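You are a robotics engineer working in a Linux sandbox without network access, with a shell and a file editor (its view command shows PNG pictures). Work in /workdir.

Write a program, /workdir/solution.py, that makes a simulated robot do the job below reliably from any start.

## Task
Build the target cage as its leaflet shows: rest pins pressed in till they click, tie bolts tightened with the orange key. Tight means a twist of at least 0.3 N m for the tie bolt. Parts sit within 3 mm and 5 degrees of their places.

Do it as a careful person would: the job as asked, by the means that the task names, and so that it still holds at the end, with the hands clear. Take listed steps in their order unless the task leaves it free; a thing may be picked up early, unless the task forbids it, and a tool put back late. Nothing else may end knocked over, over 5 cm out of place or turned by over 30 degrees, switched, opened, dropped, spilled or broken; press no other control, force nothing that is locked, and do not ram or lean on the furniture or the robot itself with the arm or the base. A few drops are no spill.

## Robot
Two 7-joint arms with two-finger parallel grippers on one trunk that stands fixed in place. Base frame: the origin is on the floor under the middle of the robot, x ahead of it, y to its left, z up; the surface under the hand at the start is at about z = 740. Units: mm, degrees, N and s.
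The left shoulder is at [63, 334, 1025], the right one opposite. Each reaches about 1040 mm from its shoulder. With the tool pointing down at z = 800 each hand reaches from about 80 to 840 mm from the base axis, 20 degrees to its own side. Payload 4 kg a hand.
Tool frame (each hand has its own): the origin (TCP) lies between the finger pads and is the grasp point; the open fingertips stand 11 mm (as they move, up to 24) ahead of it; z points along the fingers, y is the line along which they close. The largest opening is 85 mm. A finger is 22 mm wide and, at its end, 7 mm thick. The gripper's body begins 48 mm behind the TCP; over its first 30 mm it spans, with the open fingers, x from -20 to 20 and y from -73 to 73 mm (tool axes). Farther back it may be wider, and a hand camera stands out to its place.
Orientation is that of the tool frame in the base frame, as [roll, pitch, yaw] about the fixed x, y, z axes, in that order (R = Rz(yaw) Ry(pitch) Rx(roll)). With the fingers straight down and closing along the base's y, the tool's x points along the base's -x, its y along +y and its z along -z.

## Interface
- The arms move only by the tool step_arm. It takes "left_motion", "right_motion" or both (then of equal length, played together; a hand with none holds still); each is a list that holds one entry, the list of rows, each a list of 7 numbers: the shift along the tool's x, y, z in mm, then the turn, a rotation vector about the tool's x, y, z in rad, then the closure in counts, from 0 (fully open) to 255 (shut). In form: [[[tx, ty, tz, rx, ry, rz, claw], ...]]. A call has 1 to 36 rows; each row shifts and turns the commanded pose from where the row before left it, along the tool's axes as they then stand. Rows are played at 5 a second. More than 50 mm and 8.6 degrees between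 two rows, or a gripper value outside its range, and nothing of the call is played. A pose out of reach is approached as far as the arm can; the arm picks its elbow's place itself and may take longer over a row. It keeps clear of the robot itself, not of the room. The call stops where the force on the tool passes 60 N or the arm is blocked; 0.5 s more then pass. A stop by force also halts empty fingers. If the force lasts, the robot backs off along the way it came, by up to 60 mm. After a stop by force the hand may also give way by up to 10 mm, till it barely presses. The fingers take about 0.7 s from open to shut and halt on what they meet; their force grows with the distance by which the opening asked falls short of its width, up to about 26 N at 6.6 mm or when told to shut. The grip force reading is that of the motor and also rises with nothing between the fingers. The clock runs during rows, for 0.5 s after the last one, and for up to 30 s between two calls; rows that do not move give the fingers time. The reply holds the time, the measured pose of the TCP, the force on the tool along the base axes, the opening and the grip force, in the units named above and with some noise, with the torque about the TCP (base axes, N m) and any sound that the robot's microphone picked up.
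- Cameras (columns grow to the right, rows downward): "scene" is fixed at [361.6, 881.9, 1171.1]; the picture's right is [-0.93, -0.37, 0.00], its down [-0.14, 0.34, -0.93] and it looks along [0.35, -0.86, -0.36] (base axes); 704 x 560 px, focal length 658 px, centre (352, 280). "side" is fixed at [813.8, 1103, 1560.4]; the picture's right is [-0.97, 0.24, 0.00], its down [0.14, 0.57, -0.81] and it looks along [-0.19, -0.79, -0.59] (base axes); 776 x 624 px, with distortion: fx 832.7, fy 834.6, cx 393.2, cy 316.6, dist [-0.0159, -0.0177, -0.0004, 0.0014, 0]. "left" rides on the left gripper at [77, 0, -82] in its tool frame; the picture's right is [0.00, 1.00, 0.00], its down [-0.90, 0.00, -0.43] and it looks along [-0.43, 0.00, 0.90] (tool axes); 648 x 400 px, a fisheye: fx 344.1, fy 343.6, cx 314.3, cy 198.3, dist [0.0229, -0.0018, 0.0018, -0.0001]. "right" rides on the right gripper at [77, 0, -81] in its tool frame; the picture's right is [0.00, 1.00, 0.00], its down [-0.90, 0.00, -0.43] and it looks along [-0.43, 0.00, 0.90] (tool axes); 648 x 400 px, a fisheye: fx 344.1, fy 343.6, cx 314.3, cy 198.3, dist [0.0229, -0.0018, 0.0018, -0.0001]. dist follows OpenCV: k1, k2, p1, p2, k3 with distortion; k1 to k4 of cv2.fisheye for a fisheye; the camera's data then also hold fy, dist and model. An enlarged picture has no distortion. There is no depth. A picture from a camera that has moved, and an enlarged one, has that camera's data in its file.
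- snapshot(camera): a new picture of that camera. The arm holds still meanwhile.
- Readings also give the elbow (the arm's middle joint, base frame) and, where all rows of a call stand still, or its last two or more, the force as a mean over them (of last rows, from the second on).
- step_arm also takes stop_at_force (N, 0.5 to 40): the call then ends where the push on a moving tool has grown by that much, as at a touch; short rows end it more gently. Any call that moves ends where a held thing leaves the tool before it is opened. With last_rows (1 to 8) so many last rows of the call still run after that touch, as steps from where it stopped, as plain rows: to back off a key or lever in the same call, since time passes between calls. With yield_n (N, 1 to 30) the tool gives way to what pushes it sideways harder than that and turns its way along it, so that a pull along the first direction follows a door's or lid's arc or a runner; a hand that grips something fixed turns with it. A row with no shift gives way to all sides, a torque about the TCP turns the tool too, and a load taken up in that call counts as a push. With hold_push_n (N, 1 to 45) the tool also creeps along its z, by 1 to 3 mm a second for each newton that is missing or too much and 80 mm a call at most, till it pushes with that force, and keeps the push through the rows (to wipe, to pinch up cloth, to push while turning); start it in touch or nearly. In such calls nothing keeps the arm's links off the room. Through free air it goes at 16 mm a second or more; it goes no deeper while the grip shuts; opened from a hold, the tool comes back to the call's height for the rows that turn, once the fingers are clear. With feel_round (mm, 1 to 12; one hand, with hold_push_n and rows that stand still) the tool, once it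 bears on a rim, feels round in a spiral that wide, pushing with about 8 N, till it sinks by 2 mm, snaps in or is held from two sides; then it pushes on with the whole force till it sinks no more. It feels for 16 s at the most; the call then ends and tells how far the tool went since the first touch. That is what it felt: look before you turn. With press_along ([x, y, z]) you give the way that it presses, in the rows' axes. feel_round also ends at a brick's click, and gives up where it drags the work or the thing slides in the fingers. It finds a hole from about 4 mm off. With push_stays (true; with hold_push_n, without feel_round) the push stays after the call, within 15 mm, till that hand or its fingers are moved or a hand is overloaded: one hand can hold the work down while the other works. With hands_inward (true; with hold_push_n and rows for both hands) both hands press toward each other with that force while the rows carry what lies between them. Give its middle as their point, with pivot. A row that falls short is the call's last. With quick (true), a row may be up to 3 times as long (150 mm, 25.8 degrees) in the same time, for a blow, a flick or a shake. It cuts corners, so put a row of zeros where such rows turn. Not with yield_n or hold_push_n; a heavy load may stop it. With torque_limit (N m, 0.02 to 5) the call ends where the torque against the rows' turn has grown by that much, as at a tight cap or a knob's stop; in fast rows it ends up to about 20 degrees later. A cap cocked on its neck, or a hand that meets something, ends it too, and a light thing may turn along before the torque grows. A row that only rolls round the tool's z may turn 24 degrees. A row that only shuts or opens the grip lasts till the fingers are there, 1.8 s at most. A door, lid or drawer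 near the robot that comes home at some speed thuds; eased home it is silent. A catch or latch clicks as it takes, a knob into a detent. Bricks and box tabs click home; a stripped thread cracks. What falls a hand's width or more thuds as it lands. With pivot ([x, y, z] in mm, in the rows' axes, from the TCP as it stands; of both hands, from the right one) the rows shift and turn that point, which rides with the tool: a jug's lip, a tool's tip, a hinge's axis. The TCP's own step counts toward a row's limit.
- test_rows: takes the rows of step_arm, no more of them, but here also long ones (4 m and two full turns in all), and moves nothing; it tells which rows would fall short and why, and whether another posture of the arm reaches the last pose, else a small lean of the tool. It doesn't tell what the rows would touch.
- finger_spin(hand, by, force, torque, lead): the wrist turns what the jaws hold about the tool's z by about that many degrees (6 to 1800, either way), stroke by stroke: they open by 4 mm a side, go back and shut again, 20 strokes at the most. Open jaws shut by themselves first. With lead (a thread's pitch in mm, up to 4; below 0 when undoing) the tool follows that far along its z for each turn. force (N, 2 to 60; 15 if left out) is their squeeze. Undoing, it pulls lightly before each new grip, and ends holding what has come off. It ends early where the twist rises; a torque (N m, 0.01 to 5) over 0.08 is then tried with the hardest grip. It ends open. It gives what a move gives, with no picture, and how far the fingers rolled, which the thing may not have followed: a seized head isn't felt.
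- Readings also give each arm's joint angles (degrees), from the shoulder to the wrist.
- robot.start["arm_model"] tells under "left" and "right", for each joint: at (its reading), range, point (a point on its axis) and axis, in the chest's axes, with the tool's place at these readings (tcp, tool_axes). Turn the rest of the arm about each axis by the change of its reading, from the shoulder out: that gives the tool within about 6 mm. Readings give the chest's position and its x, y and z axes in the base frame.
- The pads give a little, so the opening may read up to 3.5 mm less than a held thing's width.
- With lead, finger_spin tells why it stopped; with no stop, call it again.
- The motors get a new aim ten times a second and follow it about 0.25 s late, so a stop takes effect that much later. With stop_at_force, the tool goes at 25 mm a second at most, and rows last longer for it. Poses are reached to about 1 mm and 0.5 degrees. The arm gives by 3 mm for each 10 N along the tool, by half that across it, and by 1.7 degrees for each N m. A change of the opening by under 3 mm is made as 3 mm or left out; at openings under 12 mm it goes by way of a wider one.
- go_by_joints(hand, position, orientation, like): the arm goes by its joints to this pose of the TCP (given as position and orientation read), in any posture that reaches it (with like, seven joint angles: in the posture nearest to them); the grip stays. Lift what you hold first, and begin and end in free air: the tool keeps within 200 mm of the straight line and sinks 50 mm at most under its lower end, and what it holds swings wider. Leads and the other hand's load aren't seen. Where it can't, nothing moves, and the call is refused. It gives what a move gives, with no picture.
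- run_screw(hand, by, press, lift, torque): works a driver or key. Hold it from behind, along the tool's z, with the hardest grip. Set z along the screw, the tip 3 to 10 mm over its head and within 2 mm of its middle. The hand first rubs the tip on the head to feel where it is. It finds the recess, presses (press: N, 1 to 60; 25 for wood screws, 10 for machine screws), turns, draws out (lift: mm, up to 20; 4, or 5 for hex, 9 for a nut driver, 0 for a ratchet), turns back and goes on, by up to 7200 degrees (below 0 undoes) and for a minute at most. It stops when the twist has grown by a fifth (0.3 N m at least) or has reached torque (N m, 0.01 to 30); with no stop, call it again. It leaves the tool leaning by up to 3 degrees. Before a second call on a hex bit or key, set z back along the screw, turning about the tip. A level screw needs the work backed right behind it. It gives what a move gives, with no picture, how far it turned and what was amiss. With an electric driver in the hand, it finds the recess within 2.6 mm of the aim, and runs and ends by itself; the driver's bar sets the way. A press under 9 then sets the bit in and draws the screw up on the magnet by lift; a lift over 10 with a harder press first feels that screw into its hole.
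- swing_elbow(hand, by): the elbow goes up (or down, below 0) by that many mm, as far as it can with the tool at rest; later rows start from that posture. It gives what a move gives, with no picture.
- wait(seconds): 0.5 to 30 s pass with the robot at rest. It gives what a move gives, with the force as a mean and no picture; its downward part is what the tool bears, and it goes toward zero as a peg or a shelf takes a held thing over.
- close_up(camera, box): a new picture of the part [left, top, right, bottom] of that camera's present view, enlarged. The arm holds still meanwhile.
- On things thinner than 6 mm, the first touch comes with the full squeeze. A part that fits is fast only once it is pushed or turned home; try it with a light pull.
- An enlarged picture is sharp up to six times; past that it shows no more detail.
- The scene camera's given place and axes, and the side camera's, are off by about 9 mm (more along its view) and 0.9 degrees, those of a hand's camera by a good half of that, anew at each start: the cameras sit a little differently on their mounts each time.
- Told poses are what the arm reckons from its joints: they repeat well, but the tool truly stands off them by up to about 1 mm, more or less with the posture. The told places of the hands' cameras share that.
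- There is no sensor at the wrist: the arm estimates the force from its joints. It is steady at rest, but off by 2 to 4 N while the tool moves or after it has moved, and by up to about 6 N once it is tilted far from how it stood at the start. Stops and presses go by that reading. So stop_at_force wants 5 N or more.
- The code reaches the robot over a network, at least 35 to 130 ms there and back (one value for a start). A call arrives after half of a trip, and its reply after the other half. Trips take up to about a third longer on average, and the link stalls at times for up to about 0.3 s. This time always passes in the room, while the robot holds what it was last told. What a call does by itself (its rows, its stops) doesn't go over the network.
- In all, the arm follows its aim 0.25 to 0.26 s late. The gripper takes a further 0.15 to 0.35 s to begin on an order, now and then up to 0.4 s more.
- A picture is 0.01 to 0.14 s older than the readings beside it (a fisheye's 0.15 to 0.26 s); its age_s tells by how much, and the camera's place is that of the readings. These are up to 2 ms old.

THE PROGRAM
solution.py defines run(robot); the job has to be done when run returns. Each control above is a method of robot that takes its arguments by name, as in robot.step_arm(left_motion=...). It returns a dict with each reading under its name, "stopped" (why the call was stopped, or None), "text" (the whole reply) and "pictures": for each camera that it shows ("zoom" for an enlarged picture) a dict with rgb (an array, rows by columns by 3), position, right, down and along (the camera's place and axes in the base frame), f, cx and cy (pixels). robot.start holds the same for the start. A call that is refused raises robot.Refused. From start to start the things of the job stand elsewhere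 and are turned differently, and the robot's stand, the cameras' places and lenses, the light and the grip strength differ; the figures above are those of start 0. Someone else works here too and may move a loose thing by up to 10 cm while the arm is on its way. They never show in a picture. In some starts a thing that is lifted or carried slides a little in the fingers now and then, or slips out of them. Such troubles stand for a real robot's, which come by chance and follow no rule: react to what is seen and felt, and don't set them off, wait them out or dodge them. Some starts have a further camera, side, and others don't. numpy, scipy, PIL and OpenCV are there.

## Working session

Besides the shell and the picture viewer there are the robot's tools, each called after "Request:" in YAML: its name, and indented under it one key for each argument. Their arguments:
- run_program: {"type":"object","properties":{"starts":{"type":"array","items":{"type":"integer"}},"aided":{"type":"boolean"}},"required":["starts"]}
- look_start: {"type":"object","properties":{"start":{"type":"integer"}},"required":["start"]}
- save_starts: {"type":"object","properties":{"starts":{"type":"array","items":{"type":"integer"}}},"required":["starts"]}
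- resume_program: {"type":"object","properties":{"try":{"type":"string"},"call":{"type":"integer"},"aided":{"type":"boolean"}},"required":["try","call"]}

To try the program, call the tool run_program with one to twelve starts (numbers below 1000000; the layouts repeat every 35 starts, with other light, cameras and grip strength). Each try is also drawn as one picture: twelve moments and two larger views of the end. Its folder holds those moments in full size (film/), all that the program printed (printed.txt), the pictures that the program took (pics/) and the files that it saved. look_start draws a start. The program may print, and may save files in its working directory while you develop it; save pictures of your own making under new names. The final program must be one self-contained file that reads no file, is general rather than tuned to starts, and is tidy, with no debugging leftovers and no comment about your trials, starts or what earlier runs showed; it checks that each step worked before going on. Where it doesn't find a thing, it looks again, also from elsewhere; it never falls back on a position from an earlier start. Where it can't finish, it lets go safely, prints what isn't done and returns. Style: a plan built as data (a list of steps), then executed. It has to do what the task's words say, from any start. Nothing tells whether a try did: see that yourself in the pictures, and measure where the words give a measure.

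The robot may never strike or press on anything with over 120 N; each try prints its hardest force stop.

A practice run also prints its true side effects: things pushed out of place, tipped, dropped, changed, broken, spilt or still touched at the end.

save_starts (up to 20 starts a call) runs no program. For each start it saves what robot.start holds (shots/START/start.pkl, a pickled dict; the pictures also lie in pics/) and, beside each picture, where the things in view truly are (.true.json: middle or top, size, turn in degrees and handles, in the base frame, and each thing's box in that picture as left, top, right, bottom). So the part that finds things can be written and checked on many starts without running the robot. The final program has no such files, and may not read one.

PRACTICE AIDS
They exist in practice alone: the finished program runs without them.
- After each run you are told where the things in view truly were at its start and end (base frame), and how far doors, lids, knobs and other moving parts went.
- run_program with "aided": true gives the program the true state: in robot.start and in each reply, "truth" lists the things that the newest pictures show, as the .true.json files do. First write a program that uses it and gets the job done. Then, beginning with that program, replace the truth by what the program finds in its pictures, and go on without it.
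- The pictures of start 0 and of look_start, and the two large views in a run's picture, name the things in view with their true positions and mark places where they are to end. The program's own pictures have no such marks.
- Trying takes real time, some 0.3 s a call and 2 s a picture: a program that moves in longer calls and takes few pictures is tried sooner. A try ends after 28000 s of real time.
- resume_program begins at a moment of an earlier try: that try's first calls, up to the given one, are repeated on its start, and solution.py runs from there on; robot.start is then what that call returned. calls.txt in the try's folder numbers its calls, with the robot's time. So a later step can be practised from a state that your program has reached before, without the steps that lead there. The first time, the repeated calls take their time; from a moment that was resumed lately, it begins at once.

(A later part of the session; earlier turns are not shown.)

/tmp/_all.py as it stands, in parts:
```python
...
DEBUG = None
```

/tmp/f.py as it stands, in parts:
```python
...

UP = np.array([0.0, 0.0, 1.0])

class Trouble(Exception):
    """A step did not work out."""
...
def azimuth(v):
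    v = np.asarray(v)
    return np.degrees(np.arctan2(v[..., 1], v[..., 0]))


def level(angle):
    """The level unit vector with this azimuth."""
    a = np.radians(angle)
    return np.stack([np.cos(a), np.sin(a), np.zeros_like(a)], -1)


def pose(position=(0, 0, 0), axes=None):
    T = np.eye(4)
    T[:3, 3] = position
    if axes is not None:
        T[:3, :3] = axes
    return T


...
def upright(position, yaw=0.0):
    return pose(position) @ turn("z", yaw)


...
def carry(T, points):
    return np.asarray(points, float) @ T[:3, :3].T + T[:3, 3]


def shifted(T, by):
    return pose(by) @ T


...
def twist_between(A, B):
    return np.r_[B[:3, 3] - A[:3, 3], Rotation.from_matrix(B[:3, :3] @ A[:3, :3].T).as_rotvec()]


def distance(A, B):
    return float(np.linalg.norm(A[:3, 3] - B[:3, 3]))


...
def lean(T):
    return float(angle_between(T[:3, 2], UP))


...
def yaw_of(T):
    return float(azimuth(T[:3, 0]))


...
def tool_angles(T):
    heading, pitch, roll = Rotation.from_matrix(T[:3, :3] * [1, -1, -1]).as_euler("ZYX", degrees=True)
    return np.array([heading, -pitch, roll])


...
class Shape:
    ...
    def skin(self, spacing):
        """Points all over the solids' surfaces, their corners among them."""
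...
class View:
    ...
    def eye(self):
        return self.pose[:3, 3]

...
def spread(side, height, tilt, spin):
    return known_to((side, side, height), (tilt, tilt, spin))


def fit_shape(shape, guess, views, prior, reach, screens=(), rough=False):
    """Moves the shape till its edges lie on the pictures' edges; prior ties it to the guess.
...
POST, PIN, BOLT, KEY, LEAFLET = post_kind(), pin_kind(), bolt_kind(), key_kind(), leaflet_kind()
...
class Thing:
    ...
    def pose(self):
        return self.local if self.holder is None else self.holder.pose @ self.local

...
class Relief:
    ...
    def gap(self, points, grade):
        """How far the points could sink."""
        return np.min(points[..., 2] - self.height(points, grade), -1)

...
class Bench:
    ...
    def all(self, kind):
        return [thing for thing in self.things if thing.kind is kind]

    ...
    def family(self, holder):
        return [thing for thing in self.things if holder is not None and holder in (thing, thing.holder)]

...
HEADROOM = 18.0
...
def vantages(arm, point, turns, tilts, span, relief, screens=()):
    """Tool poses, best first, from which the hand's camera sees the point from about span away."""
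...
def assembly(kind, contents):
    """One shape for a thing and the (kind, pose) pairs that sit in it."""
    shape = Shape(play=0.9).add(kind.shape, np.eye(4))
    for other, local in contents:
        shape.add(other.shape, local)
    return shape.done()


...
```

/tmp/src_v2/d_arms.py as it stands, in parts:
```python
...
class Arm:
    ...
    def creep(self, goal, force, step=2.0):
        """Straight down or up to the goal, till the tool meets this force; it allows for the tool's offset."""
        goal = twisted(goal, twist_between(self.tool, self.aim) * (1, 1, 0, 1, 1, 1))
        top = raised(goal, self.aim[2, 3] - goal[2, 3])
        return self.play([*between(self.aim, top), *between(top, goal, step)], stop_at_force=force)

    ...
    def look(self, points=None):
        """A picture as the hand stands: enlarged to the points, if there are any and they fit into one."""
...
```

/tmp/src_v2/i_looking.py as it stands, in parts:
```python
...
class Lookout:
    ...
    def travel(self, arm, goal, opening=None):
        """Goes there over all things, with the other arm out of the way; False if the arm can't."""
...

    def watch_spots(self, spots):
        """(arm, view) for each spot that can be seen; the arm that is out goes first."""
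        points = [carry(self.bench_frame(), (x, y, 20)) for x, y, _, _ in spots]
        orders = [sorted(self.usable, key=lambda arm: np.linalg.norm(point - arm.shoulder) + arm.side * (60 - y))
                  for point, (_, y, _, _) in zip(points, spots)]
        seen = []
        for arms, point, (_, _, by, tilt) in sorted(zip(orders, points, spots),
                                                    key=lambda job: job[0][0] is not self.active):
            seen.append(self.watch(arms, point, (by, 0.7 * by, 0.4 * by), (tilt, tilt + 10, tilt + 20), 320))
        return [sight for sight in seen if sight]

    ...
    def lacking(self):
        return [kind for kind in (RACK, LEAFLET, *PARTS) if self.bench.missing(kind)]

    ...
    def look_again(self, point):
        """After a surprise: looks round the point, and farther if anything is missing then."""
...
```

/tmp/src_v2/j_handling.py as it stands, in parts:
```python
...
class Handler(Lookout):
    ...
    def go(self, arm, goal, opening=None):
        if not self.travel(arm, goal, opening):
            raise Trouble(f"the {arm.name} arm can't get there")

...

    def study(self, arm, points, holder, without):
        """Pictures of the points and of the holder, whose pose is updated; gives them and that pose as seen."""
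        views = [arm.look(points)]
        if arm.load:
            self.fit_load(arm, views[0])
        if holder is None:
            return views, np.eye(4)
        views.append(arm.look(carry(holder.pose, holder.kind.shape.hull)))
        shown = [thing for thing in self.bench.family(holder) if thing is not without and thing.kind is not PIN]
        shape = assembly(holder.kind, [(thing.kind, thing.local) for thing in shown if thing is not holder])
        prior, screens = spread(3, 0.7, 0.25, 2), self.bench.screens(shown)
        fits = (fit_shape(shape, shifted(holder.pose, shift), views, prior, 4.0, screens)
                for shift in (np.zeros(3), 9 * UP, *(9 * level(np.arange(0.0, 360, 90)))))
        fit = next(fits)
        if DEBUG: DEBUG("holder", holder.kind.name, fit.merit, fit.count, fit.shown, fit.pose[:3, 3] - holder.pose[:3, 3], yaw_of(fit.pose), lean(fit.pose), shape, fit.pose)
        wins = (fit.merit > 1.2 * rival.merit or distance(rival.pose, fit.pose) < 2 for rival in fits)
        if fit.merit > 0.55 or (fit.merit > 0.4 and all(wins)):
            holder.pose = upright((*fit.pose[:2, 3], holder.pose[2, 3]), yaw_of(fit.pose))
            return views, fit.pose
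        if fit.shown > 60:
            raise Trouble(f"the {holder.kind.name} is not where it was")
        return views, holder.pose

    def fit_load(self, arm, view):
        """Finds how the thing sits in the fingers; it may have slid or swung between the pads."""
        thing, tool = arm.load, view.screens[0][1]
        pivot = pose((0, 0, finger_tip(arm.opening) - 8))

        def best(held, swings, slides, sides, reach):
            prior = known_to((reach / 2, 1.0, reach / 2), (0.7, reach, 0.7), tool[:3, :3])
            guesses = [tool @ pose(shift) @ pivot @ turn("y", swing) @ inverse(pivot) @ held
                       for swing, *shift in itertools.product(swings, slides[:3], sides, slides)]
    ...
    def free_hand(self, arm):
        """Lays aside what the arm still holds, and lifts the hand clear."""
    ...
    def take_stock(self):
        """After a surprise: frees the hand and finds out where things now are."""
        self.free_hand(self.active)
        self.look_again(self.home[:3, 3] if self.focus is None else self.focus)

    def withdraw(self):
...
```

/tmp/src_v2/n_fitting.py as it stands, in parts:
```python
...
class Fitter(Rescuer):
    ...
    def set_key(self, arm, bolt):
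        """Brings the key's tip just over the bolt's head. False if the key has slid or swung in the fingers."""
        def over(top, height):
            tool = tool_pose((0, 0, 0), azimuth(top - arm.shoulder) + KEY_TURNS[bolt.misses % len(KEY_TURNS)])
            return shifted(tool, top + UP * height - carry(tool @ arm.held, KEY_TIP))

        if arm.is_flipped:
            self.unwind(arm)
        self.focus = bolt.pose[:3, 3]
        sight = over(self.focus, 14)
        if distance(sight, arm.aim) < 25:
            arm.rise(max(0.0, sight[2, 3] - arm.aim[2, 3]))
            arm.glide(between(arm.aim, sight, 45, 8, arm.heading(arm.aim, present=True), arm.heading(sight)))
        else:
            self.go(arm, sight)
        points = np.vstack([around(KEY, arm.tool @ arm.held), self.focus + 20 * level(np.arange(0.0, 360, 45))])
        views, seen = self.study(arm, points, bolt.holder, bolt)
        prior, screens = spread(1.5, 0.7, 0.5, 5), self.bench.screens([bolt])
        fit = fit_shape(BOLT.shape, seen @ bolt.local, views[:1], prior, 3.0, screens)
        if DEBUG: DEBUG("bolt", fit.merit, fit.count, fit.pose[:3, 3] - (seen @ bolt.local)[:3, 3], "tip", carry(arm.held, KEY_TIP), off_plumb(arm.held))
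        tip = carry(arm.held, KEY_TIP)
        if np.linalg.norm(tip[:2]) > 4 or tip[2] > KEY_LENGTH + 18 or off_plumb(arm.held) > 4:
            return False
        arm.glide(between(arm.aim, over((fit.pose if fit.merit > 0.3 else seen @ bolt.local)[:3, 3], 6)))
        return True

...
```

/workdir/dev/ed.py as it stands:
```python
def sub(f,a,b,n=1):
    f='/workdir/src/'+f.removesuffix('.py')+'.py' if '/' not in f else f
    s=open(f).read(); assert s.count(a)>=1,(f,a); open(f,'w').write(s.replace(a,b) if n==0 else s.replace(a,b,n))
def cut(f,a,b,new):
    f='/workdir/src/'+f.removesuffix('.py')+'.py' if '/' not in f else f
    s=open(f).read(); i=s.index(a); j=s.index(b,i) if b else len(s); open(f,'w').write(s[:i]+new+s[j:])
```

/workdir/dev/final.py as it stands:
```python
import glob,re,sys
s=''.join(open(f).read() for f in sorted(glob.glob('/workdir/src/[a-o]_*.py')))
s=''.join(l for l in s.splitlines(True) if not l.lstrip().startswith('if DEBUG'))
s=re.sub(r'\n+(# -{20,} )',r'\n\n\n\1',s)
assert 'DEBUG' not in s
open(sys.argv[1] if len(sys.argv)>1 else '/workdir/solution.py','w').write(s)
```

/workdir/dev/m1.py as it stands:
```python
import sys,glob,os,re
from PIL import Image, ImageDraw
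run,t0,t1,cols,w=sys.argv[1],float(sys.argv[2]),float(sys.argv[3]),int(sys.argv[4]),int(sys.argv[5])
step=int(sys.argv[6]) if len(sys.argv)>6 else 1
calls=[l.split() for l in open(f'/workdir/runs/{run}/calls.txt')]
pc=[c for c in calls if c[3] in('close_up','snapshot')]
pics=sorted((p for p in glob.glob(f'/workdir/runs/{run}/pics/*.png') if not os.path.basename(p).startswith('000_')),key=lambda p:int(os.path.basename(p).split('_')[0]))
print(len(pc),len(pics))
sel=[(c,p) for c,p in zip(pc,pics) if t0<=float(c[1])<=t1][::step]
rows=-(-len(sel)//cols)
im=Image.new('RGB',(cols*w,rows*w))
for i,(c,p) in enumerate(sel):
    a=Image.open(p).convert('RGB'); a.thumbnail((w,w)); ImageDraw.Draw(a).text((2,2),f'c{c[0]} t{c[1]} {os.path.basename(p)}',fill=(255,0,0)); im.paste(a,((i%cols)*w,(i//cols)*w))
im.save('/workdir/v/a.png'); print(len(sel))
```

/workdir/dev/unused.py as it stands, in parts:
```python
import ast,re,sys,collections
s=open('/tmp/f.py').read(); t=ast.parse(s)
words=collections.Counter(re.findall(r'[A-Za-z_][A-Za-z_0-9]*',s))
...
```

```bash
cd /workdir; sed -n 67,85p src/f_routes.py; sed -n 55,100p src/l_sliding.py; python3 dev/m1.py 036_start146 1718 1905 8 230
```

```text
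def vantages(arm, point, turns, tilts, span, relief, screens=()):
    """Tool poses, best first, from which the hand's camera sees the point from about span away."""
    outward, options, costs = azimuth(point - arm.shoulder), [], []
    ways = itertools.product(enumerate(turns), enumerate(tilts), (0, -15, 15, -30, 30), (8, -4, 20), (1.0, 1.2, 1.45))
    for (i, by), (j, tilt), side, up, far in ways:
        axes = tool_pose((0, 0, 0), outward + by, tilt)
        camera = axes @ arm.mount
        sight = camera[:3, :3] @ unit([np.tan(np.radians(side)), -np.tan(np.radians(up)), 1])
        options.append(shifted(axes, point - span * far * sight - camera[:3, 3]))
        costs.append(0.15 * (i + j) + (side / 35) ** 2 + ((up - 8) / 25) ** 2 + 2 * (far - 1))
    costs = costs + arm.strain(np.array(options))
    for k in np.argsort(costs)[:np.isfinite(costs).sum()]:
        eye = (options[k] @ arm.mount)[:3, 3]
        if relief.gap(carry(options[k], hand_points(arm.asked_opening)), 2) > HEADROOM and \
                not any(hidden(shape, T, eye, point[None], 3.0)[0] for shape, T in screens):
            yield options[k]
    def slide_cage(self, goals, without=()):
        """Slides the cage over the table to one of the first goals that it can; False if there is none."""
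        plate = self.bench.the(PLATE)
        for poses in itertools.islice(slides(self.bench, goals, self.home, without), 0, 40, 4):
            if move := self.hold_for_slide(poses):
                break
        else:
            return False
        arm, handle, start = move.arm, move.thing, plate.pose
        if DEBUG: DEBUG("slide", arm.name, handle.kind.name, move.hold.grip.point, move.hold.tilt, move.cost, twist_between(start, poses[-1]) * (1, 1, 1, 57.3, 57.3, 57.3))
        if self.grasp(move):
            before, arm.load = arm.tool, None
            arm.play(list(haul(poses) @ inverse(start) @ arm.aim))
            if DEBUG: DEBUG("slid", arm.force, arm.reading["stopped"], twist_between(arm.aim, arm.tool) * (1, 1, 1, 57.3, 57.3, 57.3))
            moved = arm.tool @ inverse(before) @ start
            plate.pose, arm.load = upright((*moved[:2, 3], start[2, 3]), yaw_of(moved)), handle
            self.focus = plate.pose[:3, 3]
            arm.play([arm.tool])
            self.let_go(arm)
            check_fixture(self.bench, plate, [arm.look()])
            self.study(arm, around(handle.kind, handle.pose), plate, None)
        return True

    def must_slide_cage(self, goals):
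        if not self.slide_cage(goals):
            raise Trouble("there is no way to slide the cage")

    def reach_costs(self, shifts):
        """For each shift of the plate, the cost of the posture for the bar that is then hardest to put."""
        costs = []
        for k, (kind, seat) in enumerate(self.seats):
            if kind in (LONG_BAR, SHORT_BAR):
                relief = Relief(self.bench.table, self.outlook(k).cage())
                tools = [tool for hold, tool, _ in ways_to_take(kind, self.bench.the(PLATE).pose @ seat)
                         if hold.grip.cost < 1.5 and room_cost(relief, tool, hold.grip.width, RELEASE_PLAY) < np.inf]
                tools = np.array([pose(shift) for shift in shifts])[:, None] @ np.array(tools)
                costs.append(np.min([posture_costs(arm, tools, 55).min(1) for arm in self.usable], 0))
        return np.max(costs, 0)

    def plate_is_in_reach(self):
        is_built_on = any(thing.kind is not PIN for thing in self.bench.cage())
        return is_built_on or np.isfinite(self.reach_costs(np.zeros((1, 3)))[0])

    def cage_is_home(self):
        return not differ(self.bench.the(PLATE).pose, self.home, 20, 8)

269 269
32
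```

View /workdir/v/a.png

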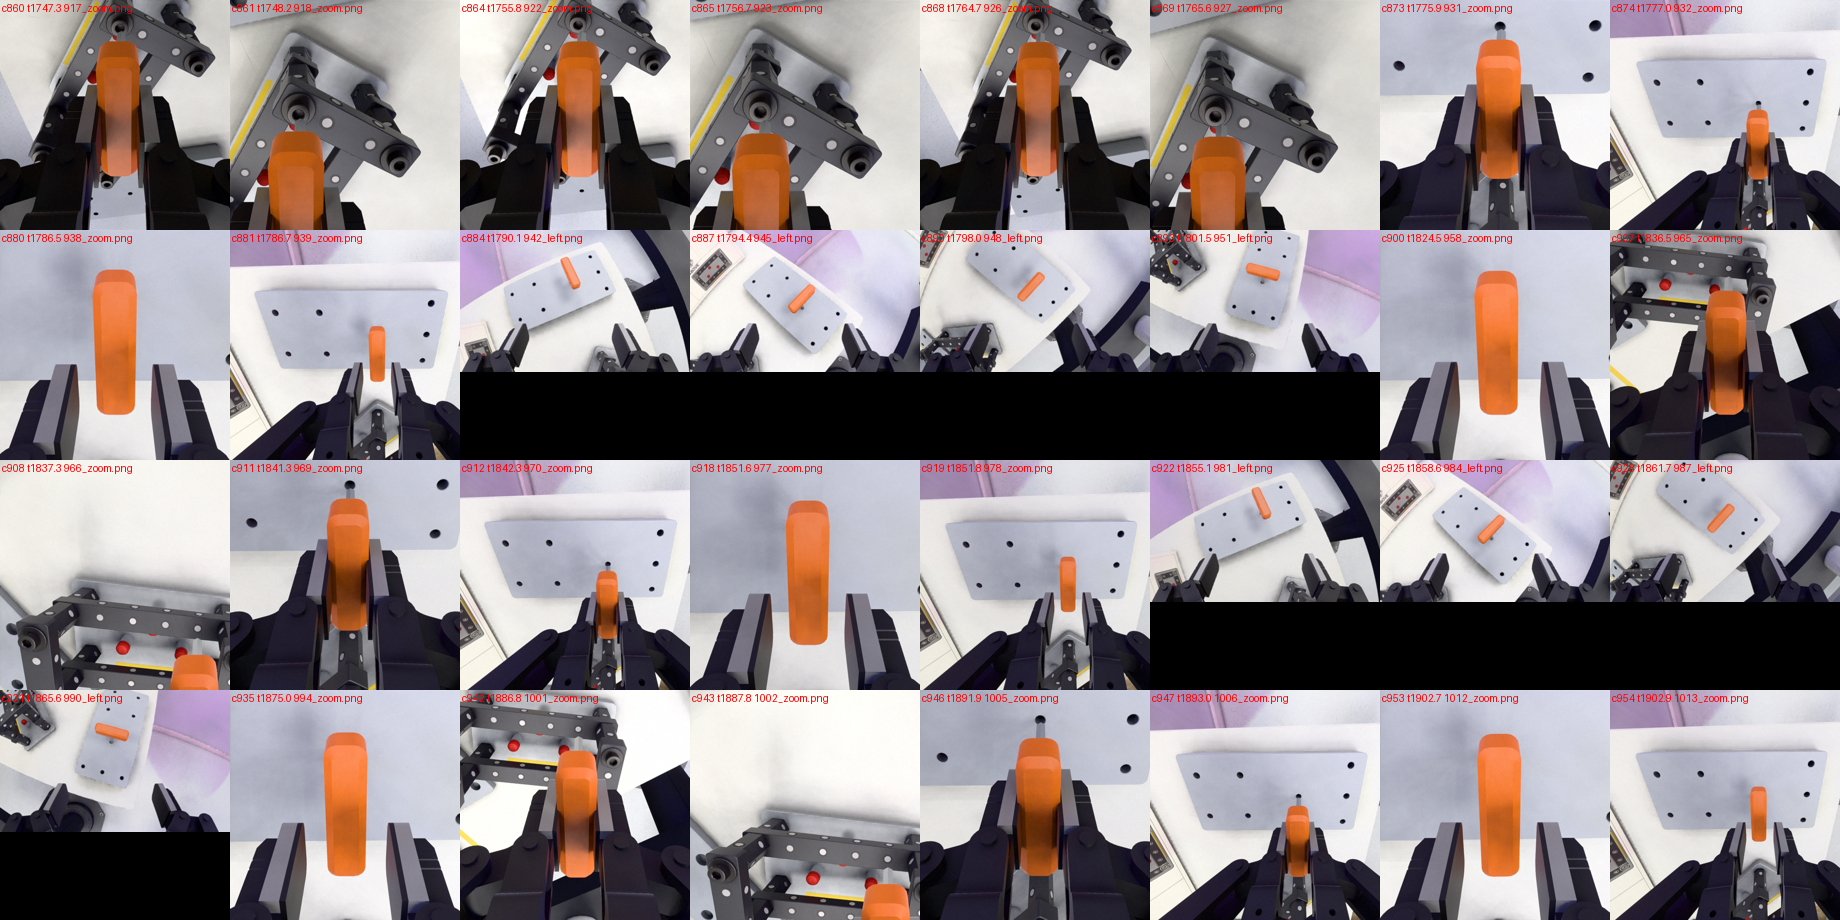

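```bash
cd /workdir/dev; cat > p.py <<'EOF'
from ed import *
cut('j_handling.py','    def study(self, arm, points, holder, without):','    def fit_load(','''    def locate(self, holder, views, without):
        """The holder's pose as the views show it, which is noted; None if they speak against its being about there."""
        shown = [thing for thing in self.bench.family(holder) if thing is not without and thing.kind is not PIN]
        shape = assembly(holder.kind, [(thing.kind, thing.local) for thing in shown if thing is not holder])
        prior, screens = spread(3, 0.7, 0.25, 2), self.bench.screens(shown)
        fits = (fit_shape(shape, shifted(holder.pose, shift), views, prior, 4.0, screens)
                for shift in (np.zeros(3), 9 * UP, *(9 * level(np.arange(0.0, 360, 90)))))
        fit = next(fits)
        if DEBUG: DEBUG("holder", holder.kind.name, fit.merit, fit.count, fit.shown, fit.pose[:3, 3] - holder.pose[:3, 3], yaw_of(fit.pose), lean(fit.pose), shape, fit.pose)
        wins = (fit.merit > 1.2 * rival.merit or distance(rival.pose, fit.pose) < 2 for rival in fits)
        if fit.merit > 0.55 or (fit.merit > 0.4 and all(wins)):
            holder.pose = upright((*fit.pose[:2, 3], holder.pose[2, 3]), yaw_of(fit.pose))
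            return fit.pose
        return None if fit.shown > 60 else holder.pose

    def study(self, arm, points, holder, without, may_move=True):
        """Pictures of the points and of the holder, whose pose is updated; gives them and that pose as seen."""
        views = [arm.look(points)]
        if arm.load:
            self.fit_load(arm, views[0])
        if holder is None:
            return views, np.eye(4)
        outline = carry(holder.pose, holder.kind.shape.hull)
        views.append(arm.look(outline))
        seen = self.locate(holder, views, without)
        if seen is None and may_move and (view := self.look_from_afar(arm, outline)):
            seen = self.locate(holder, [view], without)
        if seen is None:
            raise Trouble(f"the {holder.kind.name} is not where it was")
        return views, seen

''')
sub('j_handling.py','''        self.free_hand(self.active)
        self.look_again(self.home[:3, 3] if self.focus is None else self.focus)
''','''        spot = self.focus
        self.free_hand(self.active)
        spot = self.focus if self.lacking() else spot
        self.look_again(self.home[:3, 3] if spot is None else spot)
''')
sub('n_fitting.py','bolt.holder, bolt)\n            arm.creep(start','bolt.holder, bolt, may_move=False)\n            arm.creep(start')
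sub('i_looking.py','''    def watch_spots(self, spots):''','''    def look_from_afar(self, arm, points):
        """A view of points that the hand and its load hide, after which the hand comes back; None if there is none."""
        start, relief, middle = arm.aim, self.relief([arm.load]), points.mean(0) + 25 * UP
        load = carry(arm.held, arm.load.kind.shape.skin(7.0)) if arm.load else np.zeros((1, 3))
        heading, tilt, _ = tool_angles(start)
        goals = vantages(arm, middle, [heading - azimuth(middle - arm.shoulder)], [tilt], 270, relief)
        for goal in itertools.islice((goal for goal in goals if relief.gap(carry(goal, load), 2) > HEADROOM), 5):
            if self.travel(arm, goal):
                view = arm.look(points)
                if arm.load:
                    view.screens.append((arm.load.kind.shape, arm.tool @ arm.held))
                self.go(arm, start)
                return view
        return None

    def watch_spots(self, spots):''')
EOF
python3 p.py; cd ..; python3 dev/final.py /tmp/f.py; python3 dev/unused.py; awk 'length>120' /tmp/f.py; grep -n "^class View" -A16 src/*.py; grep -n "^def tool_angles" -A10 src/*.py; grep -n "def heading" -A10 src/d_arms.py; grep -n "def glide" -A22 src/d_arms.py; grep -n "self.aim\b" src/d_arms.py | head -20
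python3 - <<'EOF'
s=open('/tmp/f.py').read()
s=s.replace('''        seen = self.locate(holder, views, without)
''','''        near = self.locate(holder, views, without); seen = None; t0 = arm.reading["t"]; A = arm.tool
''').replace('''            seen = self.locate(holder, [view], without)
''','''            seen = self.locate(holder, [view], without)
            print("far", holder.kind.name, arm.load and arm.load.kind.name, view.eye.round(), near is not None and seen is not None and (twist_between(near, seen) * (1, 1, 1, 57.3, 57.3, 57.3)).round(2), round(arm.reading["t"] - t0, 1), round(distance(A, arm.tool), 2))
            COUNT.append(1)
            if len(COUNT) >= 3: raise KeyboardInterrupt("test ends here")
''').replace('UP = np.array([0.0, 0.0, 1.0])','UP = np.array([0.0, 0.0, 1.0]); COUNT = []')
s+='''

_run = run
def run(robot):
    try:
        _run(robot)
    except KeyboardInterrupt:
        pass
    raise RuntimeError("short test of the far look only")
'''
open('/workdir/solution.py','w').write(s)
EOF
```

```text
['run']
attrs set()
src/c_vision.py:8:class View:
src/c_vision.py-9-    """A picture, the pose of its camera (axes: right, down, along) and the (shape, pose) pairs that block its sight."""
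src/c_vision.py-10-
src/c_vision.py-11-    def __init__(self, picture, camera=None, screens=()):
src/c_vision.py-12-        self.pose = told_pose(picture) if camera is None else camera
src/c_vision.py-13-        self.screens = list(screens)
src/c_vision.py-14-        self.focal = np.array([picture["f"], picture.get("fy", picture["f"])])
src/c_vision.py-15-        self.centre = np.array([picture["cx"], picture["cy"]])
src/c_vision.py-16-        self.lens = picture["dist"] if picture.get("model") == "fisheye" else None
src/c_vision.py-17-        self.size = np.array(picture["rgb"].shape[1::-1])
src/c_vision.py-18-        red, green, blue = cv2.split(cv2.GaussianBlur(picture["rgb"].astype(np.float32), (0, 0), 0.7))
src/c_vision.py-19-        self.channels = [(red + green + blue) / 3, 200 * (red - blue) / (red + blue + 40)]
src/c_vision.py-20-
src/c_vision.py-21-    @functools.cached_property
src/c_vision.py-22-    def cues(self):
src/c_vision.py-23-        """From 0 to 1 in each pixel: how much darker, and how much warmer in colour, it is than its surroundings."""
src/c_vision.py-24-        window = np.ones((int(0.2 * self.focal[0]),) * 2, np.uint8)
src/a_geometry.py:119:def tool_angles(T):
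src/a_geometry.py-120-    heading, pitch, roll = Rotation.from_matrix(T[:3, :3] * [1, -1, -1]).as_euler("ZYX", degrees=True)
src/a_geometry.py-121-    return np.array([heading, -pitch, roll])
src/a_geometry.py-122-
src/a_geometry.py-123-
77:    def heading(self, T, present=False):
78-        """The heading of T, counted so that a turn between two of them stays within the wrist's range."""
79-        middle = azimuth(T[:3, 3] - self.shoulder) - present * self.side * self.reading[self.name + "_joint angles"][6]
80-        return middle + wrap(tool_angles(T)[0] - middle)
81-
82-    def strain(self, tools):
83-        """For each tool pose, 0 where the arm is at ease, more near its limits, infinite beyond them."""
84-        x, z = tools[..., :3, 0], tools[..., :3, 2]
85-        wrist = tools[..., :3, 3] - HAND_LENGTH * z
86-        reach, out = np.linalg.norm(wrist - self.shoulder, axis=-1), unit(wrist - self.shoulder)
87-        left = unit(np.cross(UP, out))
143:    def glide(self, poses, opening=None):
144-        """Moves through free air, stands still and squares the commanded pose with the measured one."""
145-        if not self.play([*poses, poses[-1], poses[-1]], opening):
146-            return False
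147-        error = twist_between(self.aim, self.tool)
148-        if np.linalg.norm(error[:3]) > 2.5 or np.linalg.norm(error[3:]) > 0.02:
149-            self.take_reading(self.reading, 1.0)
150-            return False
151-        gain = self.doubt / (self.doubt + 1)
152-        self.aim, self.doubt = twisted(self.aim, gain * error), gain
153-        return True
154-
155-    def creep(self, goal, force, step=2.0):
156-        """Straight down or up to the goal, till the tool meets this force; it allows for the tool's offset."""
157-        goal = twisted(goal, twist_between(self.tool, self.aim) * (1, 1, 0, 1, 1, 1))
158-        top = raised(goal, self.aim[2, 3] - goal[2, 3])
159-        return self.play([*between(self.aim, top), *between(top, goal, step)], stop_at_force=force)
160-
161-    def push(self, heights):
162-        """Aims at one height after the other, till something snaps home, and eases off; it steers against give."""
163-        aim, tool = self.aim, self.tool
164-        for height in heights:
165-            goal = twisted(self.aim, -1.5 * twist_between(tool, self.tool) * (1, 1, 0, 1, 1, 1))
29:        self.aim, self.doubt, self.asked_opening = self.tool, 0.3, WIDE_OPEN
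56:        return distance(self.aim, self.rest) < 5
108:            reply = self.robot.test_rows(**{self.name + "_motion": [self.rows(self.aim, [poses[k] for k in keep])]})
116:        self.aim, self.doubt = self.tool, doubt
120:        self.offset, self.aim = self.offset + by, shifted(self.aim, by)
126:            start, part = self.aim, poses[k:k + 36]
131:                self.aim = min((twisted(a, s * twist_between(a, b)) for a, b in zip([start, *part], part) for s in
140:            self.aim = part[-1]
147:        error = twist_between(self.aim, self.tool)
152:        self.aim, self.doubt = twisted(self.aim, gain * error), gain
157:        goal = twisted(goal, twist_between(self.tool, self.aim) * (1, 1, 0, 1, 1, 1))
158:        top = raised(goal, self.aim[2, 3] - goal[2, 3])
159:        return self.play([*between(self.aim, top), *between(top, goal, step)], stop_at_force=force)
163:        aim, tool = self.aim, self.tool
165:            goal = twisted(self.aim, -1.5 * twist_between(tool, self.tool) * (1, 1, 0, 1, 1, 1))
167:            went_on = self.play(between(self.aim, goal, 2.5), stop_at_force=PUSH_LIMIT)
171:        self.play(between(self.aim, raised(aim, self.tool[2, 3] - aim[2, 3]), 8))
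174:        return self.glide(between(self.aim, raised(self.aim, by), step))
177:        self.play([self.aim], opening)
```

Request:
run_program:
  starts: [148]
  aided: true

```text
start 148: the program crashed; ended at 224 s after 147 calls; force stops 0; side effects: tc rest2 is still touched; picture: runs/038_start148/film.png
truly, at the start (base frame, mm): cage base plate middle [701.0, -18.0, 747.0], turned -87.0 degrees; hexagon post middle [544.0, 297.0, 770.0], turned -48.0 degrees; hexagon post middle [492.0, 64.0, 770.0], turned 43.0 degrees; hexagon post middle [649.0, 290.0, 770.0], turned -23.0 degrees; hexagon post middle [465.0, 281.0, 770.0], turned 84.0 degrees; hexagon post middle [807.0, 279.0, 770.0], turned 73.0 degrees; hexagon post middle [709.0, 300.0, 770.0], turned 178.0 degrees; hexagon post middle [699.0, 138.0, 770.0], turned -71.0 degrees; hexagon post middle [754.0, 135.0, 770.0], turned -118.0 degrees; long cage bar middle [428.0, -8.0, 748.0], turned 99.0 degrees; short cage bar middle [441.0, -202.0, 748.0], turned -104.0 degrees; long cage bar middle [585.0, 19.0, 748.0], turned -104.0 degrees; short cage bar middle [445.0, 163.0, 748.0], turned -43.0 degrees; tie bolt middle [669.0, -165.0, 814.0], turned -90.0 degrees; tie bolt middle [670.0, -229.0, 814.0], turned -90.0 degrees; tie bolt middle [729.0, -165.0, 814.0], turned -90.0 degrees
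truly, at the end (base frame, mm): cage base plate middle [701.0, -18.0, 747.0], turned -87.0 degrees; hexagon post middle [544.0, 297.0, 770.0], turned -48.0 degrees; hexagon post middle [492.0, 64.0, 770.0], turned 43.0 degrees; hexagon post middle [649.0, 290.0, 770.0], turned -23.0 degrees; hexagon post middle [465.0, 281.0, 770.0], turned 84.0 degrees; hexagon post middle [807.0, 279.0, 770.0], turned 73.0 degrees; hexagon post middle [709.0, 300.0, 770.0], turned 178.0 degrees; hexagon post middle [699.0, 138.0, 770.0], turned -71.0 degrees; hexagon post middle [754.0, 135.0, 770.0], turned -118.0 degrees; long cage bar middle [428.0, -8.0, 748.0], turned 99.0 degrees; short cage bar middle [441.0, -202.0, 748.0], turned -104.0 degrees; long cage bar middle [585.0, 19.0, 748.0], turned -104.0 degrees; short cage bar middle [445.0, 163.0, 748.0], turned -43.0 degrees; tie bolt middle [669.0, -165.0, 814.0], turned -90.0 degrees; tie bolt middle [670.0, -229.0, 814.0], turned -90.0 degrees; tie bolt middle [729.0, -165.0, 814.0], turned -90.0 degrees
far plate rest pin [ 689.  -12. 1041.] [ 0.69  0.24  0.08 -0.01  0.03 -0.08] 5.1 0.47
far plate None [ 692.  -14. 1041.] [ 0.26  0.25  0.2  -0.01  0.02 -0.05] 4.9 0.37
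far plate rest pin [ 665.  -29. 1039.] [ 0.51  0.54 -0.12  0.01 -0.   -0.02] 4.6 0.71
Traceback (most recent call last):
  File "solution.py", line 3102, in run
    raise RuntimeError("short test of the far look only")
RuntimeError: short test of the far look only
```

```bash
cd /workdir; cp dev/final_v2.py solution.py
```

```text
(no output)
```

```bash
cd /workdir; python3 dev/final.py; cp solution.py dev/final_v3.py; cp -r src /tmp/src_v3; diff dev/final_v2.py solution.py; python3 -B -c "import solution"; grep -nE "DEBUG|COUNT\b|KeyboardInterrupt" solution.py
```

```text
1846a1847,1861
>     def look_from_afar(self, arm, points):
>         """A view of points that the hand and its load hide, after which the hand comes back; None if there is none."""
>         start, relief, middle = arm.aim, self.relief([arm.load]), points.mean(0) + 25 * UP
>         load = carry(arm.held, arm.load.kind.shape.skin(7.0)) if arm.load else np.zeros((1, 3))
>         heading, tilt, _ = tool_angles(start)
>         goals = vantages(arm, middle, [heading - azimuth(middle - arm.shoulder)], [tilt], 270, relief)
>         for goal in itertools.islice((goal for goal in goals if relief.gap(carry(goal, load), 2) > HEADROOM), 5):
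>             if self.travel(arm, goal):
>                 view = arm.look(points)
>                 if arm.load:
>                     view.screens.append((arm.load.kind.shape, arm.tool @ arm.held))
>                 self.go(arm, start)
>                 return view
>         return None
> 
2130,2137c2145,2146
<     def study(self, arm, points, holder, without):
<         """Pictures of the points and of the holder, whose pose is updated; gives them and that pose as seen."""
<         views = [arm.look(points)]
<         if arm.load:
<             self.fit_load(arm, views[0])
<         if holder is None:
<             return views, np.eye(4)
<         views.append(arm.look(carry(holder.pose, holder.kind.shape.hull)))
---
>     def locate(self, holder, views, without):
>         """The holder's pose as the views show it, which is noted; None if they speak against its being about there."""
2147,2148c2156,2171
<             return views, fit.pose
<         if fit.shown > 60:
---
>             return fit.pose
>         return None if fit.shown > 60 else holder.pose
> 
>     def study(self, arm, points, holder, without, may_move=True):
>         """Pictures of the points and of the holder, whose pose is updated; gives them and that pose as seen."""
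>         views = [arm.look(points)]
>         if arm.load:
>             self.fit_load(arm, views[0])
>         if holder is None:
>             return views, np.eye(4)
>         outline = carry(holder.pose, holder.kind.shape.hull)
>         views.append(arm.look(outline))
>         seen = self.locate(holder, views, without)
>         if seen is None and may_move and (view := self.look_from_afar(arm, outline)):
>             seen = self.locate(holder, [view], without)
>         if seen is None:
2150c2173
<         return views, holder.pose
---
>         return views, seen
2361a2385
>         spot = self.focus
2363c2387,2388
<         self.look_again(self.home[:3, 3] if self.focus is None else self.focus)
---
>         spot = self.focus if self.lacking() else spot
>         self.look_again(self.home[:3, 3] if spot is None else spot)
2987c3012
<                 return self.study(arm, around(KEY, arm.tool @ arm.held), bolt.holder, bolt)
---
>                 return self.study(arm, around(KEY, arm.tool @ arm.held), bolt.holder, bolt, may_move=False)
```

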